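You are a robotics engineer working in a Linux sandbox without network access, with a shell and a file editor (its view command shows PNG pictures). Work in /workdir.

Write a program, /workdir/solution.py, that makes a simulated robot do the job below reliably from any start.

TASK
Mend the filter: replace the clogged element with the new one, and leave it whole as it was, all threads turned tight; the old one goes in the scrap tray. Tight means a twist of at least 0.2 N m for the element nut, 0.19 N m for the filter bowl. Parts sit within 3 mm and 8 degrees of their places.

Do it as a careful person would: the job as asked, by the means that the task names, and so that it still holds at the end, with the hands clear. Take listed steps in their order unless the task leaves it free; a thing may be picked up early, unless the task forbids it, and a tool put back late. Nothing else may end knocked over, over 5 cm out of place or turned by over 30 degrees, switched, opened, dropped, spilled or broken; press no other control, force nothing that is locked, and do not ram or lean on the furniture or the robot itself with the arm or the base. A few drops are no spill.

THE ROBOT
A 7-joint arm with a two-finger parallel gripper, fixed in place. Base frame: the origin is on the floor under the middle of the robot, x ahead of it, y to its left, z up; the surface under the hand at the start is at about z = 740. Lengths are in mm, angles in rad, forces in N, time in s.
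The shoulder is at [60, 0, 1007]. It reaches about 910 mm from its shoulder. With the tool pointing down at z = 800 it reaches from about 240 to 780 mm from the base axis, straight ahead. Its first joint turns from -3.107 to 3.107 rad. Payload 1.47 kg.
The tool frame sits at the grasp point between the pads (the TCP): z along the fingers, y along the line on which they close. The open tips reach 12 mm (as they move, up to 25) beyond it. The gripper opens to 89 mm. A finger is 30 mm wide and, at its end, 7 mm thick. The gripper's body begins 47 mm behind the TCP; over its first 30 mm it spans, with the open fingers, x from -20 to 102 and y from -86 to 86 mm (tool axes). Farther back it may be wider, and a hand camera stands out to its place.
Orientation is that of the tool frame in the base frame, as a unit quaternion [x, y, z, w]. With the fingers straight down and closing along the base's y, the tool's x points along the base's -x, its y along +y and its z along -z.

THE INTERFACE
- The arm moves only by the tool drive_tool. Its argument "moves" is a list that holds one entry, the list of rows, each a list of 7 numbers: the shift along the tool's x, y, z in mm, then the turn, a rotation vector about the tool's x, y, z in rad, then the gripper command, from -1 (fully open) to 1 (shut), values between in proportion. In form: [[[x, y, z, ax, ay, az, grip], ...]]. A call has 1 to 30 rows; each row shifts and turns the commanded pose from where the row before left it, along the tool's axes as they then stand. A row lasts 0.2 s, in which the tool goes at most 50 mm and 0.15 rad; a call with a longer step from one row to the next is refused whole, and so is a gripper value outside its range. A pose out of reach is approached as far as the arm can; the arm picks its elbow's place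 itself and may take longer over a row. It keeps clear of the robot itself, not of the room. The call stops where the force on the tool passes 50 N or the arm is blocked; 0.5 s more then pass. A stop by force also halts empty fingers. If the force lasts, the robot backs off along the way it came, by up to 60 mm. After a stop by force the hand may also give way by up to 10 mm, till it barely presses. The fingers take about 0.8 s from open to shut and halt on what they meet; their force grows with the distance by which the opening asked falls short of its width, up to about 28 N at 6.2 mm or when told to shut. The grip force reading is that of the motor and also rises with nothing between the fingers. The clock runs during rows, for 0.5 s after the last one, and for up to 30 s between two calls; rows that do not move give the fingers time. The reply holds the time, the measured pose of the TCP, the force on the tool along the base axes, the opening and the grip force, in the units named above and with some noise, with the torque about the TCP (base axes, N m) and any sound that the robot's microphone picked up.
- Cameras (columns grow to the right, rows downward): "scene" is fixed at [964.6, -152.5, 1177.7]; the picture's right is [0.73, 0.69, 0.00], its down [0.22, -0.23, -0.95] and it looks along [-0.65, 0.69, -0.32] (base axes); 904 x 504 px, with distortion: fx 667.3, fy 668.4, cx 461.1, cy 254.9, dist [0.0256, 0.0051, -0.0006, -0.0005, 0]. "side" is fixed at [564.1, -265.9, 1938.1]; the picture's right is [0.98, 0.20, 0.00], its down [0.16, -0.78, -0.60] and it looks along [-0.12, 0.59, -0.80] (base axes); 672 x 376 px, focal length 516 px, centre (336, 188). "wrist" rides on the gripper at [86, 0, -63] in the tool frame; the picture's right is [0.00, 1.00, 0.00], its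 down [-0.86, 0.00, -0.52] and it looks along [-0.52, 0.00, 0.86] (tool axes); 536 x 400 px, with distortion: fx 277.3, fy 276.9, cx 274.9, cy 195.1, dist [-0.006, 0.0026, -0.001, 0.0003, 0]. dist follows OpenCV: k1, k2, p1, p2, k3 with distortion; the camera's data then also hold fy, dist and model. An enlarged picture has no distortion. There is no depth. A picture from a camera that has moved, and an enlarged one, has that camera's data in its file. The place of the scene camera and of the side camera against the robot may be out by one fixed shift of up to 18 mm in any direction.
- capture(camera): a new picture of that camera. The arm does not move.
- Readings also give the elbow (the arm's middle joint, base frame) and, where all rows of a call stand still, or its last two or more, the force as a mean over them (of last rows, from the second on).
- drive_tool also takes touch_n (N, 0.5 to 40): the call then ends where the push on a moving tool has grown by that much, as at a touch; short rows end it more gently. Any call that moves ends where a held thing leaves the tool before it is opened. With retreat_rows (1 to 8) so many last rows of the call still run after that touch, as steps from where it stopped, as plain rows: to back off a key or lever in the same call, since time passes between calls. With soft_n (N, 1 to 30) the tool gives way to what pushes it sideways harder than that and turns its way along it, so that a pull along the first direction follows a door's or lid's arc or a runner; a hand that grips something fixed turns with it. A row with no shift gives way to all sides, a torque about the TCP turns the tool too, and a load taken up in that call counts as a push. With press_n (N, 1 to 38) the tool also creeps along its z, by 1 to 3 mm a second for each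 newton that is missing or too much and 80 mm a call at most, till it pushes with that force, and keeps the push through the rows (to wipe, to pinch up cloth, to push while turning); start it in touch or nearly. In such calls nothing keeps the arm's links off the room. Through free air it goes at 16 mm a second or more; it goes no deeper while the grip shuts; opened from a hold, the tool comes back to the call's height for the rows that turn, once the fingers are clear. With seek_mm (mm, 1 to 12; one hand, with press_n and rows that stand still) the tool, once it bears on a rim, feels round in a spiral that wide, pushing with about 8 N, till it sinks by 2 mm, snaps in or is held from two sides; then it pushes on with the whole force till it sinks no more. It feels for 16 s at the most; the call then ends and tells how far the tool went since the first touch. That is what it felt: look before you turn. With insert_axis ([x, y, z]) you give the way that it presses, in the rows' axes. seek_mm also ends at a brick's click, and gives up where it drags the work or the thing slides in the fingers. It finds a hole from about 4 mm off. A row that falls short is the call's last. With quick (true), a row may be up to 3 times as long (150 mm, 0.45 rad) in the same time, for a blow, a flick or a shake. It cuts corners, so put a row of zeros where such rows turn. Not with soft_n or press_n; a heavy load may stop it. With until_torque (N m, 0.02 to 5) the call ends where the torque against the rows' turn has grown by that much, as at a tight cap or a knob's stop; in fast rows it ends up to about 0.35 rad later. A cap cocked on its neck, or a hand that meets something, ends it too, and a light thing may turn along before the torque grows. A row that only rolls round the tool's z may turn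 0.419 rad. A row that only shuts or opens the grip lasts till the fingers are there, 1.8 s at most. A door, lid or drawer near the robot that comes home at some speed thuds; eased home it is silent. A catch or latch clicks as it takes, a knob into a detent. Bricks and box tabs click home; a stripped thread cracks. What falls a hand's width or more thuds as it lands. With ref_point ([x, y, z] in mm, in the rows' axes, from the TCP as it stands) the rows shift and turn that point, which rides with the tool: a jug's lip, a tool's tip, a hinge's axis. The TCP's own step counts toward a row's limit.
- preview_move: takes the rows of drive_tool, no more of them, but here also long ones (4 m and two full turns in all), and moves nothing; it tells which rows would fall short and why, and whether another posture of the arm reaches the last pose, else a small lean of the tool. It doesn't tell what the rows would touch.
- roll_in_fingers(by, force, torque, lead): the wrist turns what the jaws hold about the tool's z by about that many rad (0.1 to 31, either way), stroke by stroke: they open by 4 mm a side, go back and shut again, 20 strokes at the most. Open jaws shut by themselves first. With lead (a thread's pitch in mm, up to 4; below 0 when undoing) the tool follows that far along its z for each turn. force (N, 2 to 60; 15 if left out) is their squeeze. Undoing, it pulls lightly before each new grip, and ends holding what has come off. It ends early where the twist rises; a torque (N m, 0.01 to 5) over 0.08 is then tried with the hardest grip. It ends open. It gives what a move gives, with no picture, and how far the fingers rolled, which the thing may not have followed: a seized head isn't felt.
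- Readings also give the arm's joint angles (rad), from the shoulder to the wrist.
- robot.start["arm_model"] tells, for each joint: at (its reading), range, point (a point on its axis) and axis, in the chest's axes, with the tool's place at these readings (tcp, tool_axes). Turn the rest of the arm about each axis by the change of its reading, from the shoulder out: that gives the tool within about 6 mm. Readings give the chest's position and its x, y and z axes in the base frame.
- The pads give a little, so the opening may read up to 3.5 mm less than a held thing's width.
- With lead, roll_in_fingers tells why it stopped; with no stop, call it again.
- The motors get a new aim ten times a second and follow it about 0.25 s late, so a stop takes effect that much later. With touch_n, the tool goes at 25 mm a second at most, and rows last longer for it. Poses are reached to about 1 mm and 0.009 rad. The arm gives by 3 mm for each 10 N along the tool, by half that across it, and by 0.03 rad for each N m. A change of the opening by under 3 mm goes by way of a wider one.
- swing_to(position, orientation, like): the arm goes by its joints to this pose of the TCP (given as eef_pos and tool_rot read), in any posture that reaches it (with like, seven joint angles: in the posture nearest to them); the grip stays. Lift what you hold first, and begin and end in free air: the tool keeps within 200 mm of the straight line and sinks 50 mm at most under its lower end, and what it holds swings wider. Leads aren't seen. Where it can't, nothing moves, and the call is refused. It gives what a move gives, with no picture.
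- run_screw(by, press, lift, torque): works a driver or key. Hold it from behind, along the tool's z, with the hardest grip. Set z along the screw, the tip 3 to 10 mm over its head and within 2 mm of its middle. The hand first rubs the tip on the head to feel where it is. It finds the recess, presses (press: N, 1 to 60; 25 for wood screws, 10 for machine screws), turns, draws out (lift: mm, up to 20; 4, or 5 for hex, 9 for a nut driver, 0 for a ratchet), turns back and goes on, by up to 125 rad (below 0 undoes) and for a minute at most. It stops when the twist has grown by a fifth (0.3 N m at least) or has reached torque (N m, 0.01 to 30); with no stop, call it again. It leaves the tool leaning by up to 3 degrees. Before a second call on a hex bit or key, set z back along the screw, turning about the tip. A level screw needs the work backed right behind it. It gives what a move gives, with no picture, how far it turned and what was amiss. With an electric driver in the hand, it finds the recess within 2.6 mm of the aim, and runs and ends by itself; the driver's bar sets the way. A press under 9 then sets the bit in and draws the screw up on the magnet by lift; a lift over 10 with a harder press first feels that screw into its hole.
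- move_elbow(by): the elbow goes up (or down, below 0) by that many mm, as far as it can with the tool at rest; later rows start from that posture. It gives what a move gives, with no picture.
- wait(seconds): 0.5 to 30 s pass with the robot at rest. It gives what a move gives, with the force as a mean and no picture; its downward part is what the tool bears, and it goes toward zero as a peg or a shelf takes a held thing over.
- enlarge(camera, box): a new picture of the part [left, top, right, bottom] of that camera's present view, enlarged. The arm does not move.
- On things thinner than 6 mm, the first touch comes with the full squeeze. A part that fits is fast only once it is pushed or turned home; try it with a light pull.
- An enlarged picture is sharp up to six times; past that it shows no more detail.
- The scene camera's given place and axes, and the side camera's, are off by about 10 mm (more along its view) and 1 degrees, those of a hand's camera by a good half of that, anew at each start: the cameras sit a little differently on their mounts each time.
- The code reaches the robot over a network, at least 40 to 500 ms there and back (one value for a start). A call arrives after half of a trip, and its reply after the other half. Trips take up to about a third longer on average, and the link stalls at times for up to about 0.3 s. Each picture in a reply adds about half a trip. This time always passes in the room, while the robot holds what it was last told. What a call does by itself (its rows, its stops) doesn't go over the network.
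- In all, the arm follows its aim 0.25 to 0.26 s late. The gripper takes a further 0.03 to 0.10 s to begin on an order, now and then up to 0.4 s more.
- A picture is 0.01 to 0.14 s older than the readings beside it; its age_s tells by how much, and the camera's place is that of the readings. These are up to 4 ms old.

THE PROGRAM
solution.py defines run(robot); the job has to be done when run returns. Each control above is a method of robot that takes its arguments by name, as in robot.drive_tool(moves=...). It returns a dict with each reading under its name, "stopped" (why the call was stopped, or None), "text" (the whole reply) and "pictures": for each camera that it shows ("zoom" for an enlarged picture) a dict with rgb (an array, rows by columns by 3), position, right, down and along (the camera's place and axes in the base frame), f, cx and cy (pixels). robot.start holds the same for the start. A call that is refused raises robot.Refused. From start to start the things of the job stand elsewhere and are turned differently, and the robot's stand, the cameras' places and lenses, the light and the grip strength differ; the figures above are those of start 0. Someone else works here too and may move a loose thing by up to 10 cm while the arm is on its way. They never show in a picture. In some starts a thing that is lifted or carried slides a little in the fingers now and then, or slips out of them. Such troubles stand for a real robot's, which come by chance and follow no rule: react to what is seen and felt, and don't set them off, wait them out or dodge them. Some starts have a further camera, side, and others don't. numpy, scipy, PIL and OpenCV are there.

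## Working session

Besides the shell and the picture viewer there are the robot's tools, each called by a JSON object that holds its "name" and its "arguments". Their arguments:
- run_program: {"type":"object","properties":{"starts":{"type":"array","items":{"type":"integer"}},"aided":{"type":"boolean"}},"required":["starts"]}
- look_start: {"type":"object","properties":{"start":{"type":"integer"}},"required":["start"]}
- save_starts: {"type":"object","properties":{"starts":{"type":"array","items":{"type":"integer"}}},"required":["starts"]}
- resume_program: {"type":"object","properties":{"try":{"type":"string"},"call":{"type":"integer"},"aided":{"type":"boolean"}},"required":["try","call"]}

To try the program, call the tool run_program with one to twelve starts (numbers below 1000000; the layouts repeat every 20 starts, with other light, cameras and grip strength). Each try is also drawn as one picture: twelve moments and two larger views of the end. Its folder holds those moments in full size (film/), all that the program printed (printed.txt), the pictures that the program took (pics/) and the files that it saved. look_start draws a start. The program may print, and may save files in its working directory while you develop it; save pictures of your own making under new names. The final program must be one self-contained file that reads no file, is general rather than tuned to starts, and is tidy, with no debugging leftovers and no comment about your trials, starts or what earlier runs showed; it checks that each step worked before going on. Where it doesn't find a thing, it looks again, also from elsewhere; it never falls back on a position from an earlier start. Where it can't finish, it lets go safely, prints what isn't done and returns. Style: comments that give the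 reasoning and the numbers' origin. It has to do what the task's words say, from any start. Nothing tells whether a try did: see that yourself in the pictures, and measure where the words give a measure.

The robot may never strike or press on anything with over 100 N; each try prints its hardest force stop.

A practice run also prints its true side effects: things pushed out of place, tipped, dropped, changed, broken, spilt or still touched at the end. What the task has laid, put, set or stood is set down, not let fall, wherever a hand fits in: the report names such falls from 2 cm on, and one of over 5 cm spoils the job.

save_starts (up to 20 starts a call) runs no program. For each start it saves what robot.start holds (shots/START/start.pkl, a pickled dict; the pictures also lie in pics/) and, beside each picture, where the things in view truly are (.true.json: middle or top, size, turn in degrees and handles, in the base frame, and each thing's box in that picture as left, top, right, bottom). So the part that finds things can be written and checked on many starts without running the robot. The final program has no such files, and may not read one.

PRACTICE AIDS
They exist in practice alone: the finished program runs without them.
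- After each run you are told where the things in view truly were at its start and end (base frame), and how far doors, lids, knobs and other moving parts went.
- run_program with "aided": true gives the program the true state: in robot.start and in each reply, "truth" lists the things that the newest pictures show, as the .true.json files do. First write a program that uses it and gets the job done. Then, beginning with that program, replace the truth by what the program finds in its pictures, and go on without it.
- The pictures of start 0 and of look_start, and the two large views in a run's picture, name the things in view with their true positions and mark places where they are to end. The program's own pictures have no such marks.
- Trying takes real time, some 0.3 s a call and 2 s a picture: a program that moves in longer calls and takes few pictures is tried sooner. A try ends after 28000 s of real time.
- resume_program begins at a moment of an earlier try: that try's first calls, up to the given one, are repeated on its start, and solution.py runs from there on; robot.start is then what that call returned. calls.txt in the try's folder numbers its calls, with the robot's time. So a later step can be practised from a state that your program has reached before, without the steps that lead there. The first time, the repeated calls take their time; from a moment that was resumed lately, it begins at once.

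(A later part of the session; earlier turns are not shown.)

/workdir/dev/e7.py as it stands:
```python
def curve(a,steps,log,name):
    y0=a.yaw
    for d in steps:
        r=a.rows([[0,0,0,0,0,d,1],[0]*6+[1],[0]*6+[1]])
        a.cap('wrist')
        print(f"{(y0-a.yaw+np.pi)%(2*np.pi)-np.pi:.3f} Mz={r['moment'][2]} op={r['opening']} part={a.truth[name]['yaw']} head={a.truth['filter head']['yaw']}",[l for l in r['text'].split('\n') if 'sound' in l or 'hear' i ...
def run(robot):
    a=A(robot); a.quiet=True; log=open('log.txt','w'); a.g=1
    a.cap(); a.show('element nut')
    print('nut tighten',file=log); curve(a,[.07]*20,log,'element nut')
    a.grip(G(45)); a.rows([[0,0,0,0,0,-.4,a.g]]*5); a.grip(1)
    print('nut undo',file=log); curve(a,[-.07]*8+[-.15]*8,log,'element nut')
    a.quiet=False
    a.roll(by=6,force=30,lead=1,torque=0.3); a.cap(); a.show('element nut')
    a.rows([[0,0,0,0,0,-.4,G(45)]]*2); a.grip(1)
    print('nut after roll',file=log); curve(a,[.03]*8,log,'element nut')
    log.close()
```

{"name": "run_program", "arguments": {"starts": [70,71,72,73,74,75,76,77,78,79,62,65], "aided": true}}

```text
start 70: the program ran to its end; ended at 1229 s after 649 calls; force stops 0; side effects: none; picture: runs/022_start70/film.png
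truly, at the start (base frame, mm): filter head middle [490.0, 518.0, 787.0], turned 0.0 degrees; new element middle [643.0, 334.0, 759.0], turned -60.0 degrees; element nut middle [490.0, 518.0, 829.0], turned 0.0 degrees; filter bowl middle [490.0, 518.0, 819.0], turned 0.0 degrees; clogged element middle [490.0, 518.0, 803.0], turned 0.0 degrees; scrap tray top [346.0, 684.0, 744.0], turned -45.0 degrees
truly, at the end (base frame, mm): filter head middle [490.0, 519.0, 787.0], turned 0.0 degrees; new element middle [490.0, 519.0, 803.0], turned -5.0 degrees; element nut middle [490.0, 519.0, 829.0], turned -90.0 degrees; filter bowl middle [490.0, 519.0, 819.0], turned 30.0 degrees; clogged element middle [347.0, 693.0, 763.0], turned -123.0 degrees; scrap tray top [346.0, 684.0, 744.0], turned -45.0 degrees; scrap tray middle [346.0, 684.0, 755.0], turned -45.0 degrees; filter leaflet middle [721.0, 705.0, 873.0], turned -52.0 degrees
the new element slipped out of the fingers
element nut: 0.30 N m measured, 0.2 asked
the filter bowl slipped out of the fingers
filter bowl: 0.53 N m measured, 0.19 asked
the filter is mended

start 71: the program ran to its end; ended at 1393 s after 628 calls; force stops 0; side effects: none; picture: runs/022_start71/film.png
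truly, at the start (base frame, mm): filter head middle [525.0, 388.0, 787.0], turned -24.0 degrees; new element middle [597.0, 250.0, 759.0], turned 154.0 degrees; element nut middle [525.0, 388.0, 829.0], turned -24.0 degrees; filter bowl middle [525.0, 388.0, 819.0], turned -24.0 degrees; clogged element middle [525.0, 388.0, 803.0], turned -24.0 degrees; scrap tray top [311.0, 578.0, 744.0], turned -45.0 degrees; scrap tray middle [311.0, 578.0, 755.0], turned -45.0 degrees; filter leaflet middle [760.0, 493.0, 873.0], turned -59.0 degrees
truly, at the end (base frame, mm): filter head middle [526.0, 387.0, 787.0], turned -24.0 degrees; new element middle [525.0, 388.0, 803.0], turned 12.0 degrees; element nut middle [526.0, 387.0, 829.0], turned -114.0 degrees; filter bowl middle [526.0, 387.0, 819.0], turned 177.0 degrees; clogged element middle [314.0, 577.0, 763.0], turned 148.0 degrees; scrap tray top [311.0, 578.0, 744.0], turned -45.0 degrees; filter leaflet middle [760.0, 493.0, 873.0], turned -59.0 degrees; scrap tray middle [311.0, 578.0, 755.0], turned -45.0 degrees
element nut: 0.33 N m measured, 0.2 asked
filter bowl: 0.44 N m measured, 0.19 asked
the filter is mended

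start 72: the program ran to its end; ended at 1240 s after 627 calls; force stops 0; side effects: none; picture: runs/022_start72/film.png
truly, at the start (base frame, mm): filter head middle [421.0, 418.0, 787.0], turned -81.0 degrees; new element middle [561.0, 214.0, 759.0], turned 92.0 degrees; element nut middle [421.0, 418.0, 829.0], turned -81.0 degrees; filter bowl middle [421.0, 418.0, 819.0], turned -81.0 degrees; clogged element middle [421.0, 418.0, 803.0], turned -81.0 degrees; scrap tray top [275.0, 613.0, 744.0], turned -45.0 degrees
truly, at the end (base frame, mm): filter head middle [420.0, 417.0, 787.0], turned -81.0 degrees; new element middle [421.0, 418.0, 803.0], turned 129.0 degrees; element nut middle [420.0, 417.0, 829.0], turned 139.0 degrees; filter bowl middle [420.0, 417.0, 819.0], turned 130.0 degrees; clogged element middle [272.0, 613.0, 763.0], turned -82.0 degrees; scrap tray top [275.0, 613.0, 744.0], turned -45.0 degrees; scrap tray middle [275.0, 613.0, 755.0], turned -45.0 degrees; filter leaflet middle [767.0, 481.0, 873.0], turned -24.0 degrees
element nut: 0.30 N m measured, 0.2 asked
filter bowl: 0.33 N m measured, 0.19 asked
the filter is mended

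start 73: the program ran to its end; ended at 1158 s after 606 calls; force stops 0; side effects: none; picture: runs/022_start73/film.png
truly, at the start (base frame, mm): filter head middle [425.0, 290.0, 787.0], turned -54.0 degrees; new element middle [511.0, 458.0, 759.0], turned 66.0 degrees; element nut middle [425.0, 290.0, 829.0], turned -54.0 degrees; filter bowl middle [425.0, 290.0, 819.0], turned -54.0 degrees; clogged element middle [425.0, 290.0, 803.0], turned -54.0 degrees; scrap tray top [275.0, 613.0, 744.0], turned -45.0 degrees
truly, at the end (base frame, mm): filter head middle [425.0, 290.0, 787.0], turned -55.0 degrees; new element middle [426.0, 289.0, 803.0], turned 104.0 degrees; element nut middle [425.0, 290.0, 829.0], turned -63.0 degrees; filter bowl middle [425.0, 290.0, 819.0], turned 143.0 degrees; clogged element middle [271.0, 607.0, 763.0], turned -90.0 degrees; scrap tray top [275.0, 613.0, 744.0], turned -45.0 degrees; filter leaflet middle [698.0, 584.0, 873.0], turned -28.0 degrees; scrap tray middle [275.0, 613.0, 755.0], turned -45.0 degrees
element nut: 0.28 N m measured, 0.2 asked
filter bowl: 0.50 N m measured, 0.19 asked
the filter is mended

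start 74: the program ran to its end; ended at 1394 s after 638 calls; force stops 0; side effects: none; picture: runs/022_start74/film.png
truly, at the start (base frame, mm): filter head middle [414.0, 400.0, 787.0], turned -126.0 degrees; new element middle [564.0, 332.0, 759.0], turned 11.0 degrees; element nut middle [414.0, 400.0, 829.0], turned -126.0 degrees; filter bowl middle [414.0, 400.0, 819.0], turned -126.0 degrees; clogged element middle [414.0, 400.0, 803.0], turned -126.0 degrees; scrap tray top [275.0, 684.0, 744.0], turned -45.0 degrees
truly, at the end (base frame, mm): filter head middle [415.0, 400.0, 787.0], turned -126.0 degrees; new element middle [416.0, 401.0, 803.0], turned -69.0 degrees; element nut middle [415.0, 400.0, 829.0], turned -77.0 degrees; filter bowl middle [415.0, 400.0, 819.0], turned 131.0 degrees; clogged element middle [278.0, 687.0, 763.0], turned -104.0 degrees; scrap tray top [275.0, 684.0, 744.0], turned -45.0 degrees; filter leaflet middle [665.0, 523.0, 873.0], turned -44.0 degrees; scrap tray middle [275.0, 684.0, 755.0], turned -45.0 degrees
element nut: 0.23 N m measured, 0.2 asked
filter bowl: 0.33 N m measured, 0.19 asked
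the filter is mended

start 75: the program ran to its end; ended at 1185 s after 616 calls; force stops 0; side effects: none; picture: runs/022_start75/film.png
truly, at the start (base frame, mm): filter head middle [437.0, 40.0, 787.0], turned -94.0 degrees; new element middle [505.0, -136.0, 759.0], turned 39.0 degrees; element nut middle [437.0, 40.0, 829.0], turned -94.0 degrees; filter bowl middle [437.0, 40.0, 819.0], turned -94.0 degrees; clogged element middle [437.0, 40.0, 803.0], turned -94.0 degrees; scrap tray top [528.0, 389.0, 744.0], turned -90.0 degrees
truly, at the end (base frame, mm): filter head middle [438.0, 41.0, 787.0], turned -94.0 degrees; new element middle [437.0, 41.0, 803.0], turned -149.0 degrees; element nut middle [438.0, 41.0, 829.0], turned -61.0 degrees; filter bowl middle [438.0, 41.0, 819.0], turned 117.0 degrees; clogged element middle [522.0, 392.0, 763.0], turned -129.0 degrees; scrap tray top [528.0, 389.0, 744.0], turned -90.0 degrees; filter leaflet middle [784.0, 117.0, 873.0], turned -77.0 degrees; scrap tray middle [528.0, 389.0, 755.0], turned -90.0 degrees
element nut: 0.29 N m measured, 0.2 asked
filter bowl: 0.34 N m measured, 0.19 asked
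the filter is mended

start 76: the program ran to its end; ended at 1190 s after 652 calls; force stops 0; side effects: none; picture: runs/022_start76/film.png
truly, at the start (base frame, mm): filter head middle [423.0, 575.0, 787.0], turned -17.0 degrees; new element middle [531.0, 413.0, 759.0], turned 114.0 degrees; element nut middle [423.0, 575.0, 829.0], turned -17.0 degrees; filter bowl middle [423.0, 575.0, 819.0], turned -17.0 degrees; clogged element middle [423.0, 575.0, 803.0], turned -17.0 degrees; scrap tray top [240.0, 719.0, 744.0], turned -45.0 degrees
truly, at the end (base frame, mm): filter head middle [423.0, 574.0, 787.0], turned -17.0 degrees; new element middle [423.0, 574.0, 803.0], turned -116.0 degrees; element nut middle [423.0, 574.0, 829.0], turned 158.0 degrees; filter bowl middle [423.0, 574.0, 819.0], turned 27.0 degrees; clogged element middle [248.0, 728.0, 763.0], turned -137.0 degrees; scrap tray top [240.0, 719.0, 744.0], turned -45.0 degrees; scrap tray middle [240.0, 719.0, 755.0], turned -45.0 degrees; filter leaflet middle [680.0, 730.0, 873.0], turned -49.0 degrees
element nut: 0.30 N m measured, 0.2 asked
filter bowl: 0.34 N m measured, 0.19 asked
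the filter is mended

start 77: the program ran to its end; ended at 1255 s after 654 calls; force stops 0; side effects: none; picture: runs/022_start77/film.png
truly, at the start (base frame, mm): filter head middle [581.0, 37.0, 787.0], turned -80.0 degrees; new element middle [561.0, -143.0, 759.0], turned 105.0 degrees; element nut middle [581.0, 37.0, 829.0], turned -80.0 degrees; filter bowl middle [581.0, 37.0, 819.0], turned -80.0 degrees; clogged element middle [581.0, 37.0, 803.0], turned -80.0 degrees; scrap tray top [578.0, 289.0, 744.0], turned -90.0 degrees
truly, at the end (base frame, mm): filter head middle [582.0, 37.0, 787.0], turned -80.0 degrees; new element middle [581.0, 38.0, 803.0], turned 170.0 degrees; element nut middle [582.0, 37.0, 829.0], turned -33.0 degrees; filter bowl middle [582.0, 37.0, 819.0], turned 117.0 degrees; clogged element middle [578.0, 289.0, 763.0], turned -55.0 degrees; scrap tray top [578.0, 289.0, 744.0], turned -90.0 degrees; filter leaflet middle [819.0, 93.0, 873.0], turned -75.0 degrees; scrap tray middle [578.0, 289.0, 755.0], turned -90.0 degrees
element nut: 0.23 N m measured, 0.2 asked
filter bowl: 0.42 N m measured, 0.19 asked
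the filter is mended

start 78: the program ran to its end; ended at 1275 s after 627 calls; force stops 0; side effects: none; picture: runs/022_start78/film.png
truly, at the start (base frame, mm): filter head middle [587.0, 137.0, 787.0], turned -18.0 degrees; new element middle [500.0, -86.0, 759.0], turned 119.0 degrees; element nut middle [587.0, 137.0, 829.0], turned -18.0 degrees; filter bowl middle [587.0, 137.0, 819.0], turned -18.0 degrees; clogged element middle [587.0, 137.0, 803.0], turned -18.0 degrees; scrap tray top [578.0, 339.0, 744.0], turned -90.0 degrees
truly, at the end (base frame, mm): filter head middle [586.0, 136.0, 787.0], turned -18.0 degrees; new element middle [587.0, 136.0, 803.0], turned 21.0 degrees; element nut middle [586.0, 136.0, 829.0], turned -114.0 degrees; filter bowl middle [586.0, 136.0, 819.0], turned -4.0 degrees; clogged element middle [577.0, 337.0, 763.0], turned -101.0 degrees; scrap tray top [578.0, 339.0, 744.0], turned -90.0 degrees; scrap tray middle [578.0, 339.0, 755.0], turned -90.0 degrees; filter leaflet middle [863.0, 133.0, 873.0], turned -86.0 degrees
element nut: 0.23 N m measured, 0.2 asked
filter bowl: 0.48 N m measured, 0.19 asked
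the filter is mended

start 79: the program ran to its end; ended at 1322 s after 704 calls; force stops 0; side effects: none; picture: runs/022_start79/film.png
truly, at the start (base frame, mm): filter head middle [601.0, -72.0, 787.0], turned -54.0 degrees; new element middle [456.0, -96.0, 759.0], turned 41.0 degrees; element nut middle [601.0, -72.0, 829.0], turned -54.0 degrees; filter bowl middle [601.0, -72.0, 819.0], turned -54.0 degrees; clogged element middle [601.0, -72.0, 803.0], turned -54.0 degrees; scrap tray top [578.0, 239.0, 744.0], turned -90.0 degrees
truly, at the end (base frame, mm): filter head middle [600.0, -72.0, 787.0], turned -54.0 degrees; new element middle [600.0, -73.0, 803.0], turned -64.0 degrees; element nut middle [600.0, -72.0, 829.0], turned -142.0 degrees; filter bowl middle [600.0, -72.0, 819.0], turned 141.0 degrees; clogged element middle [578.0, 235.0, 763.0], turned -91.0 degrees; scrap tray top [578.0, 239.0, 744.0], turned -90.0 degrees; filter leaflet middle [881.0, -49.0, 873.0], turned -75.0 degrees; scrap tray middle [578.0, 239.0, 755.0], turned -90.0 degrees
element nut: 0.23 N m measured, 0.2 asked
filter bowl: 0.41 N m measured, 0.19 asked
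the filter is mended

start 62: the program ran to its end; ended at 1162 s after 624 calls; force stops 0; side effects: none; picture: runs/022_start62/film.png
truly, at the start (base frame, mm): filter head middle [363.0, 591.0, 787.0], turned 3.0 degrees; new element middle [480.0, 498.0, 759.0], turned -20.0 degrees; element nut middle [363.0, 591.0, 829.0], turned 3.0 degrees; filter bowl middle [363.0, 591.0, 819.0], turned 3.0 degrees; clogged element middle [363.0, 591.0, 803.0], turned 3.0 degrees; scrap tray top [169.0, 719.0, 744.0], turned -45.0 degrees; scrap tray middle [169.0, 719.0, 755.0], turned -45.0 degrees
truly, at the end (base frame, mm): filter head middle [363.0, 590.0, 787.0], turned 3.0 degrees; new element middle [363.0, 590.0, 803.0], turned -149.0 degrees; element nut middle [363.0, 590.0, 829.0], turned -171.0 degrees; filter bowl middle [363.0, 590.0, 819.0], turned -104.0 degrees; clogged element middle [170.0, 725.0, 763.0], turned -137.0 degrees; scrap tray top [169.0, 719.0, 744.0], turned -45.0 degrees; scrap tray middle [169.0, 719.0, 755.0], turned -45.0 degrees; filter leaflet middle [572.0, 810.0, 873.0], turned -47.0 degrees
element nut: 0.24 N m measured, 0.2 asked
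filter bowl: 0.33 N m measured, 0.19 asked
the filter is mended

start 65: the program ran to its end; ended at 1270 s after 646 calls; force stops 0; side effects: none; picture: runs/022_start65/film.png
truly, at the start (base frame, mm): filter head middle [366.0, 501.0, 787.0], turned -34.0 degrees; new element middle [463.0, 359.0, 759.0], turned -176.0 degrees; element nut middle [366.0, 501.0, 829.0], turned -34.0 degrees; filter bowl middle [366.0, 501.0, 819.0], turned -34.0 degrees; clogged element middle [366.0, 501.0, 803.0], turned -34.0 degrees; scrap tray top [275.0, 684.0, 744.0], turned -45.0 degrees
truly, at the end (base frame, mm): filter head middle [367.0, 501.0, 787.0], turned -35.0 degrees; new element middle [368.0, 502.0, 803.0], turned 46.0 degrees; element nut middle [367.0, 501.0, 829.0], turned 2.0 degrees; filter bowl middle [367.0, 501.0, 819.0], turned 135.0 degrees; clogged element middle [277.0, 687.0, 763.0], turned -15.0 degrees; scrap tray top [275.0, 684.0, 744.0], turned -45.0 degrees; scrap tray middle [275.0, 684.0, 755.0], turned -45.0 degrees; filter leaflet middle [617.0, 694.0, 873.0], turned -41.0 degrees
element nut: 0.24 N m measured, 0.2 asked
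filter bowl: 0.34 N m measured, 0.19 asked
the filter is mended
```

```bash
cd /workdir && cp -r src src_022 && for s in 74 77 78 71; do echo "== $s"; awk '/tighten\(element nut/,/tighten ->/' runs/022_start$s/log.txt | cut -c1-170; done; ls dev
```

```text
== 74
 922.9    tighten(element nut)
 927.1      settle([415.41 400.38 871.9 ], 2.40) -> True p [415.5 400.3 871.7] aimz 871.9 M 0.02 turn 2.40 tilt [3.79 4.2 ] op 48.0 F [0.5, 1.1, 0.1]
 929.1      slide(848.90) -> False p [415.4 399.6 849.8] aimz 848.9 M -0.01 turn 2.40 tilt [1.89 2.1 ] op 48.0 F [-0.3, 0.6, 0.6]
 936.3      twist(8) -> -0.01 
 938.0      shut(26) -> True p [415.4 400.1 850.1] aimz 848.9 M -0.01 turn 2.40 tilt [1.79 4.1 ] op 26.4 F [0.07, 0.79, -0.06]
 948.1      twist(6) -> 0.03 
 954.5      twist(6) -> 0.10 
 960.9      twist(6) -> 0.06 
 967.3      twist(6) -> 0.08 
 973.8      twist(6) -> 0.15 
 980.1      twist(6) -> 0.13 
 986.5      twist(6) -> 0.19 
 993.0      twist(6) -> 0.22 
 999.4      twist(6) -> 0.22 
1005.9      twist(6) -> 0.17 
1012.3      twist(6) -> 0.18 
1018.7      twist(6) -> 0.13 
1026.6      twist(6) -> 0.07 
1037.9      twist(6) -> 0.09 
1045.1      twist(6) -> 0.18 
1051.5      twist(6) -> 0.23 
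1058.7      twist(6) -> 0.16 
1065.1      twist(6) -> 0.17 
1071.6      twist(6) -> 0.15 
1078.0      twist(6) -> 0.14 
1084.4      twist(6) -> 0.13 
1094.2        shut(26) -> True p [415.3 400.3 849.3] aimz 848.9 M -0.1 turn 2.40 tilt [3.89 2.2 ] op 26.2 F [0.07, 0.21, -0.16]
1105.8      stroke(element nut, 4.80, 0.60) -> False p [415.4 400.1 847.3] aimz 848.1 M 0.12 turn -2.40 tilt [-2.8  -2.85] op 26.6 F [-0.9, -3.9, 0.9]
1113.0        shut(26) -> True p [415.  400.6 848.6] aimz 848.1 M -0.04 turn 2.40 tilt [ 2.1 -1.9] op 26.8 F [-0.42, 0.16, -0.26]
1124.8      stroke(element nut, 4.80, 0.60) -> False p [415.2 401.  847.3] aimz 847.4 M 0.29 turn -2.40 tilt [-2.83 -0.03] op 26.7 F [-2.7, 1.1, 1.0]
1124.8    tighten -> True 
== 77
 877.2    tighten(element nut)
 880.9      settle([581.9   37.29 871.9 ], 2.40) -> True p [582.1  36.8 871.2] aimz 871.9 M -0.04 turn 2.40 tilt [7.64 3.69] op 47.8 F [0.3, -0.3, 0.1]
 882.8      slide(848.90) -> False p [582.5  37.1 849.5] aimz 848.9 M -0.02 turn 2.40 tilt [-2.55 -1.23] op 47.8 F [0.4, 0.7, -0.6]
 889.2      twist(8) -> -0.00 
 890.7      shut(26) -> True p [582.1  36.7 849.7] aimz 848.9 M -0.05 turn 2.40 tilt [-2.55 -1.23] op 26.0 F [-1.02, -0.75, 0.37]
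 896.2      twist(6) -> 0.09 
 901.8      twist(6) -> 0.16 
 907.3      twist(6) -> 0.15 
 913.2      twist(6) -> 0.17 
 918.8      twist(6) -> 0.19 
 924.4      twist(6) -> 0.17 
 930.1      twist(6) -> 0.19 
 935.7      twist(6) -> 0.15 
 941.4      twist(6) -> 0.16 
 947.0      twist(6) -> 0.15 
 952.6      twist(6) -> 0.10 
 958.1      twist(6) -> 0.08 
 963.7      twist(6) -> 0.07 
 972.5      twist(6) -> 0.17 
 978.2      twist(6) -> 0.21 
 983.8      twist(6) -> 0.17 
 989.4      twist(6) -> 0.19 
 996.9      twist(6) -> 0.14 
1008.8      twist(6) -> 0.14 
1014.4      twist(6) -> 0.15 
1020.0      twist(6) -> 0.23 
1025.6      twist(6) -> 0.13 
1031.2      twist(6) -> 0.10 
1037.7        shut(26) -> True p [582.   37.  848.1] aimz 848.9 M 0.12 turn 2.40 tilt [ 1.23 -2.55] op 26.4 F [-0.2, -0.47, 0.36]
1050.3      stroke(element nut, 4.80, 0.60) -> False p [580.7  35.9 847.5] aimz 848.1 M 0.02 turn -2.40 tilt [-2.63  1.05] op 26.4 F [-2.7, -0.6, -4.7]
1058.3        shut(26) -> True p [582.4  36.6 849. ] aimz 848.1 M 0.1 turn 2.40 tilt [-0.66 -1.89] op 26.4 F [-0.57, -0.34, 0.21]
1070.2      stroke(element nut, 4.80, 0.60) -> False p [581.4  36.6 847.3] aimz 847.4 M 0.08 turn -2.40 tilt [-0.79  1.84] op 26.5 F [-1.1, -1.5, -0.2]
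1070.2    tighten -> True 
== 78
 886.7    tighten(element nut)
 890.5      settle([586.28 136.64 872.  ], 2.40) -> True p [586.2 136.4 871.7] aimz 872.0 M -0.01 turn 2.40 tilt [-0.48 -1.94] op 48.0 F [0.5, 1.2, 0.5]
 892.5      slide(849.00) -> False p [586.4 137.1 848.3] aimz 849.0 M 0.01 turn 2.40 tilt [-0.48 -1.94] op 48.0 F [-0.4, 0.2, -1.2]
 899.1      twist(8) -> 0.01 
 900.7      shut(26) -> True p [586.2 136.6 848.6] aimz 849.0 M 0.03 turn 2.40 tilt [-0.97 -3.88] op 26.4 F [-0.68, -0.69, 0.62]
 911.9      twist(6) -> 0.03 
 918.8      twist(6) -> 0.08 
 925.1      twist(6) -> 0.13 
 931.0      twist(6) -> 0.15 
 936.9      twist(6) -> 0.16 
 942.7      twist(6) -> 0.21 
 948.6      twist(6) -> 0.20 
 954.7      twist(6) -> 0.21 
 960.5      twist(6) -> 0.21 
 966.3      twist(6) -> 0.20 
 972.3      twist(6) -> 0.16 
 978.0      twist(6) -> 0.11 
 990.0      twist(6) -> 0.17 
 996.7      twist(6) -> 0.22 
1002.7      twist(6) -> 0.21 
1008.5      twist(6) -> 0.21 
1014.4      twist(6) -> 0.23 
1020.2      twist(6) -> 0.12 
1026.2      twist(6) -> 0.10 
1036.5      twist(6) -> 0.04 
1042.4      twist(6) -> 0.22 
1048.3      twist(6) -> 0.24 
1054.6        shut(26) -> True p [586.2 136.4 849.1] aimz 849.0 M -0.04 turn 2.40 tilt [0. 0.] op 26.7 F [-0.32, -0.32, 0.38]
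1065.8      stroke(element nut, 4.80, 0.60) -> False p [587.3 137.6 847.5] aimz 848.2 M 0.24 turn -2.40 tilt [2.54 3.68] op 26.3 F [3.3, 2.2, -1.4]
1072.2        shut(26) -> True p [586.  136.7 849.4] aimz 848.2 M -0.03 turn 2.40 tilt [-0.48 -1.94] op 26.7 F [-0.49, -0.05, 0.38]
1083.3      stroke(element nut, 4.80, 0.60) -> False p [586.3 136.3 849.1] aimz 847.5 M 0.26 turn -2.40 tilt [-0.8  -2.71] op 26.5 F [0.6, -1.2, -0.1]
1083.3    tighten -> True 
== 71
 928.4    tighten(element nut)
 932.9      settle([525.58 387.19 872.2 ], 2.40) -> True p [525.7 386.7 871.7] aimz 872.2 M 0.0 turn 2.40 tilt [-4.1 -3.9] op 48.1 F [0.1, 0.6, 0.3]
 935.1      slide(849.20) -> False p [525.6 386.6 848.5] aimz 849.2 M 0.02 turn 2.40 tilt [-4.1 -3.9] op 48.1 F [-0.3, 0.3, 0.2]
 943.3      twist(8) -> 0.01 
 945.0      shut(26) -> True p [526.1 387.9 849. ] aimz 849.2 M 0.03 turn 2.40 tilt [-4.   0.1] op 25.6 F [0.83, 1.57, -0.02]
 955.2      twist(6) -> 0.09 
 962.5      twist(6) -> 0.12 
 969.7      twist(6) -> 0.10 
 977.1      twist(6) -> 0.13 
 985.4      twist(6) -> 0.14 
 992.7      twist(6) -> 0.19 
 999.9      twist(6) -> 0.21 
1007.2      twist(6) -> 0.22 
1014.4      twist(6) -> 0.22 
1021.6      twist(6) -> 0.16 
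1028.9      twist(6) -> 0.15 
1036.2      twist(6) -> 0.11 
1043.4      twist(6) -> 0.10 
1050.7      twist(6) -> 0.07 
1062.0      twist(6) -> 0.05 
1069.3      twist(6) -> 0.18 
1076.5      twist(6) -> 0.18 
1083.8      twist(6) -> 0.19 
1092.4      twist(6) -> 0.13 
1099.6      twist(6) -> 0.09 
1106.8      twist(6) -> 0.05 
1118.2      twist(6) -> 0.02 
1125.5      twist(6) -> 0.21 
1132.7      twist(6) -> 0.34 
1140.0        shut(26) -> True p [525.7 387.4 849.2] aimz 849.2 M -0.01 turn 2.40 tilt [ 2.   -0.05] op 25.8 F [-0.23, -0.83, 0.3]
1151.6      stroke(element nut, 4.80, 0.60) -> False p [525.5 387.5 849.1] aimz 848.4 M 0.0 turn -2.40 tilt [-2.82  0.19] op 26.8 F [0.9, 0.3, -0.8]
1158.5        shut(26) -> True p [525.6 387.4 849.5] aimz 848.4 M -0.11 turn 2.40 tilt [4.16 5.89] op 26.2 F [0.35, 0.62, 0.32]
1170.5      stroke(element nut, 4.80, 0.60) -> False p [525.5 387.2 849.5] aimz 847.7 M 0.16 turn -2.40 tilt [-2.82  0.19] op 26.8 F [-0.4, -1.1, 0.4]
1170.5    tighten -> True 
all_scene.png
all_side.png
all_wrist.png
build.sh
chroma.py
e1.py
e2.py
e3.py
e4.py
e5.py
e6.py
e7.py
e8.py
geo1.py
geo2.py
geo3.py
harness.py
lib0.py
m.png
m1.png
m2.png
m3.png
m_b.png
m_e.png
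m_n.png
mont.py
ov.py
pp.py
showdata.py
t1.py
t2.py
t3.out
t3.py
t4.py
t5.py
t6.py
t7.py
t8.py
t9.py
tab.py
v0.py
x1.py
x2.py
x3.py
x4.py
x5.py
x6.py
```

View /workdir/runs/022_start70/film.png

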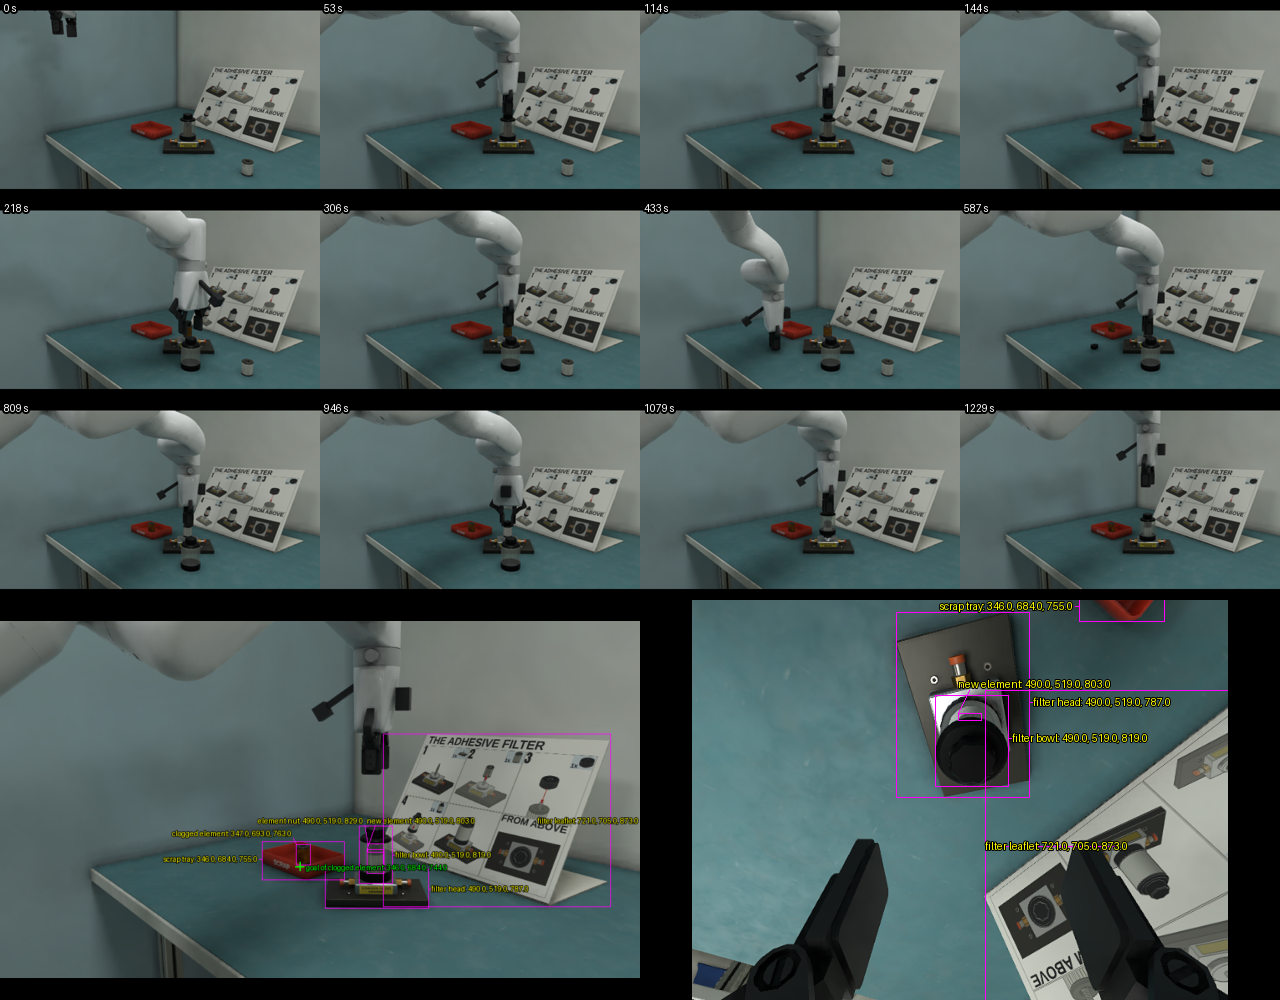

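```bash
cd /workdir && grep -l -i "roll_in_fingers\|tighten" dev/*.py; for f in dev/x1.py dev/x2.py dev/x3.py; do echo "=== $f"; cat $f | cut -c1-200; done; ls runs | sed 's/_start.*//' | uniq -c
```

```text
dev/e6.py
dev/e7.py
dev/harness.py
dev/lib0.py
=== dev/x1.py

def _experiment(robot):
    job = Job(robot); arm = job.arm; T = _S['truth']
    for t in robot.start['truth']: pass
    h = T['filter head']; job.filter.pose = np.r_[h['centre'][:2], 740, np.radians(h['yaw'])]
    pull = h['centre'][0] > 560
    for _, pose in job.sightings(job.filter):
        views = []
        for turn, shift in ((TURN, (0, 50, 0)), (TURN, (20, -50, 0)), (0.6, (0, 0, 0)), (-1.2, (0, 0, 0))):
            job.go_above(pose[:3] + hand_axes(pose, turn) @ shift, turn, height=205)
            views.append(arm.look_closely(placed(np.vstack([PLATE, BOWL + [0, 0, 34]]), pose)))
        if job.calibrate(views, pose): break
    def st(tag, pic=True):
        if pic: robot.capture(camera='scene')
        b = T['filter bowl']; _log(tag, 'p', arm.position, f'turn {arm.turn:.2f} M {arm.moment} F', _S['F'], 'op', arm.opening, 'bowl', b['centre'], b['yaw'], b['tilt'], 'head', T['filter head']['cent
    part = job.bowl; foot = 34.2
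    job.go_above(job.filter.pose); job.close_in(part, job.on_axis(foot), TURN)
    rise = 4.8 / 2 / np.pi * 2
    for k in range(6):
        arm.open(54); arm.move(job.on_axis(foot + part.hold), -TURN); arm.shut(34); st('grip')
        if k < 3:
            arm.move(job.on_axis(foot + part.hold + rise), TURN); foot += rise; st('stroke')
            continue
        if pull: arm.drive([[0, 0, -1.5, 0, 0, 0], np.zeros(6), np.zeros(6)])
        for i in range(16):
            arm.drive([[0, 0, -0.1 / np.pi, 0, 0, -0.1]] * 3 + [np.zeros(6)] * 2); st('  step', i % 4 == 3)
        z = arm.position[2]; r = arm.slide(z + 4, speed=3, touch=4); st(f'pull {r}')
        if not r:
            arm.slide(job.table + 40 + part.hold - 3, speed=4, touch=2); st('back')
        foot = 40
=== dev/x2.py

import os
def _experiment(robot):
    job = Job(robot); arm = job.arm; T = _S['truth']
    h = [t for t in robot.start['truth'] if t['name'] == 'filter head'][0]
    mode = min((((308, 389), 'seek'), ((567, -2), 'torque'), ((581, 36), 'seek')), key=lambda m: np.hypot(*(np.array(m[0]) - h['centre'][:2])))
    mode = mode[1] if np.hypot(*(np.array(mode[0]) - h['centre'][:2])) < 6 else 'torque2'
    _log('MODE', mode, os.getcwd())
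    def st(tag, part):
        robot.capture(camera='wrist'); b = T[part.name]
        _log('ST', tag, 'p', arm.position, f'M {arm.moment} F', _S['F'], 'op', arm.opening, b['centre'], b['yaw'], b['tilt'], 'head', T['filter head']['centre'][:2], T['filter head']['yaw'])
    def seeks(part, offs):
        for off in offs:
            start = job.on_axis(STUD_TIP + 8 + part.hold)
            arm.settle(start + np.r_[off, 0], TURN)
            z = job.table + part.entry + part.hold
            arm.slide(z - 5, speed=8, touch=3); st(f'touch {off} above {arm.position[2] - z:.1f}', part)
            for k in range(3):
                arm.drive([np.zeros(6)] * 3, press_n=8, seek_mm=6); st(f'seek above {arm.position[2] - z:.1f}', part)
                arm.aim = arm.measured()
                if arm.position[2] < z + 2.5: break
            arm.rest(); st('rest', part)
            for k in range(4):
                if not arm.slide(start[2], touch=8): break
                st('caught', part)
                if part.pitch: job.unscrew(part); arm.held = part
    job.survey()
    offs = [(0, 0), (2.5, 0), (0, -3.5), (-3.5, 3.5)]
    job.fetch(job.bowl)
    if mode == 'seek': seeks(job.bowl, offs)
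    job.park()
    if mode == 'seek':
        job.fetch(job.nut); seeks(job.nut, offs); job.park()
        job.fetch(job.old); seeks(job.old, offs); job.park()
        return
    part = job.nut
    for r in range(380, 680, 40):
        for lean in (-0.55, 1.05):
            for turn in (0, 0.6):
                pos = np.r_[cartesian(r, polar(arm.position)[1]), 771]; ax = hand_axes(pos, turn, lean)
                here = np.r_[cartesian(r, polar(arm.position)[1]), 900]; a0 = hand_axes(here, turn)
                rows = [np.r_[arm.axes.T @ (here - arm.position), 0, 0, arm.aim[3] - turn, -1], np.r_[0, 0, 0, 0, lean, 0, -1], np.r_[ax.T @ (pos - here), 0, 0, 0, -1]]
                _log('PV', r, lean, turn, robot._r.preview_move(moves=[[x.tolist() for x in rows]])['text'][:200].replace('\n', ' | '))
    job.find(job.filter); job.close_in(part, job.on_axis(job.feel(part)), TURN); st('initial', part)
    def steps(sense, n, size=0.06):
        job.regrip(part, sense * TURN)
        for k in range(n):
            arm.roll(sense * size); st(f'step {k} twist {arm.twist(5):.3f}', part)
    steps(-1, 14)
    job.stroke(part, -2, 1); st('loosened', part)
    job.stroke(part, 2 * TURN, SLACK_TWIST); st('snug', part)
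    steps(1, 30)
    for k in range(2):
        job.regrip(part, TURN); arm.roll(2 * TURN); st('fast stroke', part)
    job.regrip(part, TURN); arm.drive([[0, 0, 0, 0, 0, 0.41]] * 11 + [np.zeros(6)] * 2, quick=True); arm.aim[3] -= 4.51; st('quick stroke', part)
    steps(-1, 22)
=== dev/x3.py

import os
def _experiment(robot):
    # practice: let parts go during a carry, then recover them
    job = Job(robot); arm = job.arm; T = _S['truth']
    k = int(os.getcwd().split('start')[-1]); rng = np.random.default_rng(k)
    job.survey()
    part = [job.new, job.bowl, job.nut][k % 3]
    if part is job.nut: job.attempt(job.remove, job.bowl)
    for n in range(4):
        job.fetch(part)
        spot = job.free_spot(part); turn = rng.uniform(-2, 2)
        arm.travel(np.r_[spot[:2], job.table + part.hold + (110 if n % 2 else 70)], turn)
        lean = rng.uniform(0.5, 1.0) if part is not job.nut or n % 2 else 1.45
        if abs(turn) > 0.6: arm.move(np.r_[spot[:2], arm.aim[2]], rng.uniform(-0.6, 0.6))
        arm.move(np.r_[spot[:2], arm.aim[2]], arm.aim[3], lean)
        if lean > 1.4: arm.slide(job.table + 60)
        arm.open(part.width + 30); arm.rise(job.table + 200); arm.move(np.r_[spot[:2], arm.aim[2]], arm.aim[3])
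        part.pose = np.r_[arm.position[:2], job.table, 0]
        robot.capture(camera='wrist'); _log('DROPPED', T.get(part.name))
    job.fetch(part)
    if part is job.new:
        job.find(job.tray); _log('EMPTY'); job.tray_is_filled()
        arm.move(np.r_[job.tray.pose[:2], job.table + 90], 0); arm.open(60); arm.rise(job.table + 200); job.tray_is_filled()
    else:
        job.attempt(job.fit_on, part)
    job.withdraw()
      1 002
      1 003
      1 004
      1 005
      1 006
      6 007
      2 008
      1 009
      1 010
      3 011
      3 012
      4 013
      4 014
      6 015
      4 016
      9 017
     12 018
     10 019
      1 020
     12 021
     12 022
```

```bash
cd /workdir && for f in $(grep -l "MODE torque" runs/0*/log.txt); do echo "== $f"; grep -E "ST (initial|step|loosened|snug|fast|quick)" $f | sed -E 's/ p \[.*op / op /; s/ head.*//' | awk '{printf "%s\n", $0}' | cut -c1-110; done | head -220; grep -n "roll_in_fingers" dev/e6.py dev/e7.py dev/lib0.py | cut -c1-220
```

```text
== runs/016_start14/log.txt
 221.2  ST initial op 47.8 [414.0, 400.0, 829.0] -126.0 0
 230.8  ST step 0 twist -0.038 op 25.7 [414.0, 400.0, 829.0] -123.0 0
 234.9  ST step 1 twist -0.032 op 25.7 [414.0, 400.0, 829.0] -119.0 0
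 239.0  ST step 2 twist -0.018 op 25.7 [414.0, 400.0, 829.0] -116.0 0
 243.1  ST step 3 twist -0.020 op 25.7 [414.0, 400.0, 829.0] -112.0 0
 247.2  ST step 4 twist -0.014 op 25.7 [414.0, 400.0, 829.0] -109.0 0
 251.3  ST step 5 twist -0.018 op 25.7 [414.0, 400.0, 829.0] -105.0 0
 255.4  ST step 6 twist -0.006 op 25.7 [414.0, 400.0, 829.0] -102.0 0
 259.5  ST step 7 twist -0.002 op 25.7 [414.0, 400.0, 829.0] -98.0 0
 263.6  ST step 8 twist -0.026 op 25.7 [414.0, 400.0, 830.0] -95.0 0
 267.7  ST step 9 twist -0.008 op 25.7 [414.0, 400.0, 830.0] -92.0 0
 271.8  ST step 10 twist -0.020 op 25.7 [415.0, 400.0, 830.0] -88.0 0
 275.9  ST step 11 twist -0.010 op 25.7 [415.0, 400.0, 830.0] -84.0 0
 280.0  ST step 12 twist 0.002 op 25.7 [415.0, 400.0, 830.0] -81.0 0
 284.1  ST step 13 twist -0.024 op 25.7 [415.0, 400.0, 830.0] -78.0 0
 291.9  ST loosened op 26.8 [415.0, 400.0, 830.0] 37.0 0
 303.1  ST snug op 26.2 [415.0, 400.0, 829.0] -126.0 0
 312.1  ST step 0 twist 0.088 op 26.9 [415.0, 400.0, 829.0] -129.0 0
 316.2  ST step 1 twist 0.068 op 26.9 [415.0, 400.0, 829.0] -133.0 0
 320.3  ST step 2 twist 0.106 op 26.9 [415.0, 400.0, 829.0] -136.0 0
 324.4  ST step 3 twist 0.138 op 26.9 [415.0, 400.0, 829.0] -139.0 0
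 328.5  ST step 4 twist 0.114 op 26.9 [415.0, 400.0, 829.0] -141.0 0
 333.4  ST step 5 twist 0.048 op 26.9 [415.0, 400.0, 829.0] -142.0 0
 337.5  ST step 6 twist 0.098 op 26.9 [415.0, 400.0, 829.0] -142.0 0
 341.6  ST step 7 twist 0.086 op 26.9 [415.0, 400.0, 829.0] -142.0 0
 345.7  ST step 8 twist 0.018 op 26.1 [415.0, 400.0, 829.0] -142.0 0
 349.8  ST step 9 twist -0.024 op 26.1 [415.0, 400.0, 829.0] -142.0 0
 353.9  ST step 10 twist 0.052 op 26.0 [415.0, 400.0, 829.0] -142.0 0
 358.0  ST step 11 twist 0.132 op 25.7 [415.0, 400.0, 829.0] -143.0 0
 362.1  ST step 12 twist 0.170 op 25.7 [415.0, 400.0, 829.0] -146.0 0
 366.2  ST step 13 twist 0.176 op 25.7 [415.0, 400.0, 829.0] -148.0 0
 370.4  ST step 14 twist 0.226 op 25.8 [415.0, 400.0, 829.0] -151.0 0
 374.5  ST step 15 twist 0.244 op 25.8 [415.0, 400.0, 829.0] -154.0 0
 378.6  ST step 16 twist 0.318 op 25.8 [415.0, 400.0, 829.0] -157.0 0
 382.7  ST step 17 twist 0.290 op 25.8 [415.0, 400.0, 829.0] -159.0 0
 386.8  ST step 18 twist 0.232 op 26.2 [415.0, 400.0, 829.0] -159.0 0
 390.9  ST step 19 twist 0.198 op 26.9 [415.0, 400.0, 829.0] -160.0 0
 395.0  ST step 20 twist 0.146 op 26.9 [415.0, 400.0, 829.0] -160.0 0
 399.1  ST step 21 twist 0.122 op 26.9 [415.0, 400.0, 829.0] -160.0 0
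 403.3  ST step 22 twist 0.112 op 26.9 [415.0, 400.0, 829.0] -160.0 0
 407.4  ST step 23 twist 0.066 op 26.9 [415.0, 400.0, 829.0] -160.0 0
 411.5  ST step 24 twist -0.012 op 26.4 [414.0, 400.0, 829.0] -160.0 0
 415.6  ST step 25 twist -0.092 op 26.0 [414.0, 400.0, 829.0] -160.0 0
 419.8  ST step 26 twist 0.052 op 25.8 [414.0, 400.0, 829.0] -160.0 0
 423.9  ST step 27 twist 0.178 op 25.8 [414.0, 400.0, 829.0] -160.0 0
 428.0  ST step 28 twist 0.254 op 25.9 [414.0, 400.0, 829.0] -161.0 0
 432.1  ST step 29 twist 0.180 op 26.3 [414.0, 399.0, 829.0] -161.0 0
 441.8  ST fast stroke op 25.5 [414.0, 399.0, 829.0] -162.0 0
 451.5  ST fast stroke op 26.2 [414.0, 399.0, 829.0] -163.0 0
 460.5  ST quick stroke op 26.7 [414.0, 399.0, 829.0] -164.0 0
 469.0  ST step 0 twist -0.212 op 26.1 [414.0, 399.0, 829.0] -161.0 0
 473.1  ST step 1 twist -0.180 op 26.1 [414.0, 399.0, 829.0] -158.0 0
 477.2  ST step 2 twist -0.148 op 26.1 [414.0, 399.0, 829.0] -154.0 0
 481.3  ST step 3 twist -0.108 op 26.1 [414.0, 399.0, 829.0] -151.0 0
 485.5  ST step 4 twist -0.148 op 26.1 [414.0, 399.0, 829.0] -147.0 0
 489.6  ST step 5 twist -0.120 op 26.1 [414.0, 399.0, 829.0] -144.0 0
 493.7  ST step 6 twist -0.088 op 26.1 [414.0, 399.0, 829.0] -140.0 0
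 498.6  ST step 7 twist -0.040 op 26.1 [414.0, 399.0, 829.0] -136.0 0
 502.7  ST step 8 twist -0.064 op 26.1 [414.0, 399.0, 829.0] -133.0 0
 506.8  ST step 9 twist -0.002 op 26.1 [414.0, 399.0, 829.0] -129.0 0
 510.9  ST step 10 twist -0.008 op 26.1 [414.0, 399.0, 829.0] -126.0 0
 515.0  ST step 11 twist -0.032 op 26.1 [414.0, 399.0, 829.0] -122.0 0
 519.1  ST step 12 twist -0.032 op 26.1 [414.0, 399.0, 829.0] -119.0 0
 523.3  ST step 13 twist -0.022 op 26.1 [414.0, 399.0, 829.0] -115.0 0
 527.5  ST step 14 twist -0.020 op 26.1 [414.0, 399.0, 829.0] -112.0 0
 531.6  ST step 15 twist 0.018 op 26.1 [414.0, 399.0, 829.0] -108.0 0
 535.7  ST step 16 twist -0.004 op 26.1 [414.0, 399.0, 829.0] -105.0 0
 539.8  ST step 17 twist -0.016 op 26.1 [414.0, 399.0, 829.0] -102.0 0
 543.9  ST step 18 twist 0.014 op 26.1 [414.0, 399.0, 830.0] -98.0 0
 548.0  ST step 19 twist -0.008 op 26.1 [414.0, 399.0, 830.0] -95.0 0
 552.2  ST step 20 twist 0.024 op 26.1 [414.0, 399.0, 830.0] -91.0 0
 556.3  ST step 21 twist -0.002 op 26.1 [414.0, 399.0, 830.0] -88.0 0
== runs/016_start6/log.txt
 257.6  ST initial op 47.5 [567.0, -2.0, 829.0] -89.0 0
 269.1  ST step 0 twist -0.036 op 27.0 [567.0, -2.0, 829.0] -86.0 0
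 274.5  ST step 1 twist 0.012 op 27.0 [567.0, -2.0, 829.0] -83.0 0
 279.9  ST step 2 twist -0.008 op 27.0 [567.0, -2.0, 829.0] -80.0 0
 285.3  ST step 3 twist -0.008 op 27.0 [567.0, -2.0, 829.0] -77.0 0
 290.7  ST step 4 twist -0.006 op 27.0 [567.0, -2.0, 829.0] -74.0 0
 296.1  ST step 5 twist 0.010 op 27.0 [567.0, -2.0, 829.0] -70.0 0
 301.5  ST step 6 twist -0.026 op 27.0 [567.0, -2.0, 829.0] -67.0 0
 306.9  ST step 7 twist -0.030 op 27.0 [567.0, -2.0, 829.0] -64.0 0
 312.3  ST step 8 twist -0.018 op 27.0 [567.0, -2.0, 829.0] -60.0 0
 317.7  ST step 9 twist 0.022 op 27.0 [567.0, -2.0, 830.0] -57.0 0
 323.1  ST step 10 twist 0.010 op 27.0 [567.0, -2.0, 830.0] -54.0 0
 329.3  ST step 11 twist 0.010 op 27.0 [567.0, -2.0, 830.0] -51.0 0
 334.7  ST step 12 twist 0.020 op 27.0 [567.0, -2.0, 830.0] -47.0 0
 340.1  ST step 13 twist 0.012 op 27.0 [567.0, -2.0, 830.0] -44.0 0
 349.7  ST loosened op 26.7 [567.0, -2.0, 830.0] 70.0 0
 362.2  ST snug op 25.8 [567.0, -2.0, 829.0] -95.0 0
 373.1  ST step 0 twist 0.044 op 26.7 [567.0, -2.0, 829.0] -97.0 0
 378.5  ST step 1 twist 0.034 op 26.7 [567.0, -2.0, 829.0] -97.0 0
 383.9  ST step 2 twist 0.002 op 26.6 [567.0, -2.0, 829.0] -97.0 0
 389.3  ST step 3 twist -0.056 op 26.2 [567.0, -2.0, 829.0] -97.0 0
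 394.8  ST step 4 twist 0.030 op 26.2 [567.0, -2.0, 829.0] -97.0 0
 400.2  ST step 5 twist 0.050 op 25.8 [567.0, -2.0, 829.0] -100.0 0
 405.6  ST step 6 twist 0.110 op 25.8 [567.0, -2.0, 829.0] -103.0 0
 411.0  ST step 7 twist 0.116 op 25.8 [567.0, -2.0, 829.0] -106.0 0
 416.4  ST step 8 twist 0.142 op 25.8 [567.0, -2.0, 829.0] -109.0 0
 421.8  ST step 9 twist 0.168 op 26.1 [567.0, -2.0, 829.0] -111.0 0
 428.0  ST step 10 twist 0.182 op 26.1 [567.0, -2.0, 829.0] -114.0 0
 433.4  ST step 11 twist 0.228 op 26.1 [567.0, -2.0, 829.0] -117.0 0
 438.8  ST step 12 twist 0.206 op 26.1 [567.0, -2.0, 829.0] -119.0 0
 444.2  ST step 13 twist 0.198 op 26.5 [567.0, -2.0, 829.0] -120.0 0
 449.6  ST step 14 twist 0.188 op 26.9 [567.0, -2.0, 829.0] -120.0 0
 455.0  ST step 15 twist 0.158 op 26.9 [567.0, -2.0, 829.0] -120.0 0
 460.4  ST step 16 twist 0.080 op 26.9 [567.0, -2.0, 829.0] -120.0 0
 465.8  ST step 17 twist 0.060 op 26.9 [567.0, -2.0, 829.0] -120.0 0
 472.0  ST step 18 twist 0.012 op 26.9 [567.0, -2.0, 829.0] -120.0 0
 477.4  ST step 19 twist -0.006 op 26.4 [567.0, -2.0, 829.0] -120.0 0
 482.9  ST step 20 twist -0.030 op 26.4 [567.0, -2.0, 829.0] -120.0 0
 488.3  ST step 21 twist 0.036 op 25.9 [567.0, -2.0, 829.0] -120.0 0
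 493.7  ST step 22 twist 0.118 op 25.7 [567.0, -2.0, 829.0] -121.0 0
 499.1  ST step 23 twist 0.278 op 26.1 [567.0, -2.0, 829.0] -121.0 0
 504.5  ST step 24 twist 0.200 op 26.4 [567.0, -2.0, 829.0] -122.0 0
 509.9  ST step 25 twist 0.162 op 27.0 [567.0, -2.0, 829.0] -122.0 0
 515.3  ST step 26 twist 0.080 op 27.0 [567.0, -2.0, 829.0] -122.0 0
 520.7  ST step 27 twist 0.102 op 27.0 [567.0, -2.0, 829.0] -122.0 0
 526.1  ST step 28 twist 0.038 op 27.0 [567.0, -2.0, 829.0] -122.0 0
 531.6  ST step 29 twist 0.034 op 27.0 [567.0, -2.0, 829.0] -122.0 0
 540.7  ST fast stroke op 26.8 [567.0, -2.0, 829.0] -125.0 0
 551.9  ST fast stroke op 26.8 [566.0, -2.0, 829.0] -126.0 0
 562.4  ST quick stroke op 26.3 [566.0, -2.0, 829.0] -127.0 0
 571.9  ST step 0 twist 0.028 op 26.2 [566.0, -2.0, 829.0] -127.0 0
 577.3  ST step 1 twist 0.070 op 26.2 [566.0, -2.0, 829.0] -127.0 0
 582.8  ST step 2 twist -0.078 op 25.4 [566.0, -2.0, 829.0] -127.0 0
 588.2  ST step 3 twist -0.192 op 26.2 [566.0, -2.0, 829.0] -126.0 0
 593.6  ST step 4 twist -0.222 op 26.2 [566.0, -2.0, 829.0] -124.0 0
 599.0  ST step 5 twist -0.172 op 26.2 [566.0, -2.0, 829.0] -120.0 0
 604.5  ST step 6 twist -0.108 op 26.2 [566.0, -2.0, 829.0] -117.0 0
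 609.9  ST step 7 twist -0.124 op 26.2 [566.0, -2.0, 829.0] -113.0 0
 615.4  ST step 8 twist -0.106 op 26.2 [566.0, -2.0, 829.0] -110.0 0
 620.8  ST step 9 twist -0.112 op 26.2 [566.0, -2.0, 829.0] -106.0 0
 626.2  ST step 10 twist -0.066 op 26.2 [566.0, -2.0, 829.0] -102.0 0
 631.6  ST step 11 twist -0.056 op 26.2 [566.0, -2.0, 829.0] -99.0 0
 637.1  ST step 12 twist -0.034 op 26.2 [566.0, -2.0, 829.0] -95.0 0
 642.5  ST step 13 twist -0.026 op 26.2 [566.0, -2.0, 829.0] -92.0 0
 648.7  ST step 14 twist -0.054 op 26.2 [566.0, -2.0, 829.0] -88.0 0
 654.1  ST step 15 twist -0.032 op 26.2 [566.0, -2.0, 829.0] -85.0 0
 659.5  ST step 16 twist -0.030 op 26.2 [566.0, -2.0, 829.0] -81.0 0
 664.9  ST step 17 twist -0.004 op 25.8 [566.0, -2.0, 829.0] -77.0 0
 670.3  ST step 18 twist 0.014 op 25.8 [566.0, -2.0, 829.0] -74.0 0
 675.7  ST step 19 twist 0.004 op 25.8 [566.0, -2.0, 829.0] -70.0 0
 681.2  ST step 20 twist -0.028 op 25.8 [566.0, -2.0, 829.0] -67.0 0
 686.6  ST step 21 twist 0.004 op 25.8 [566.0, -2.0, 829.0] -63.0 0
dev/lib0.py:47:        return s.take(s.r.roll_in_fingers(**k),f'roll{k}')
```

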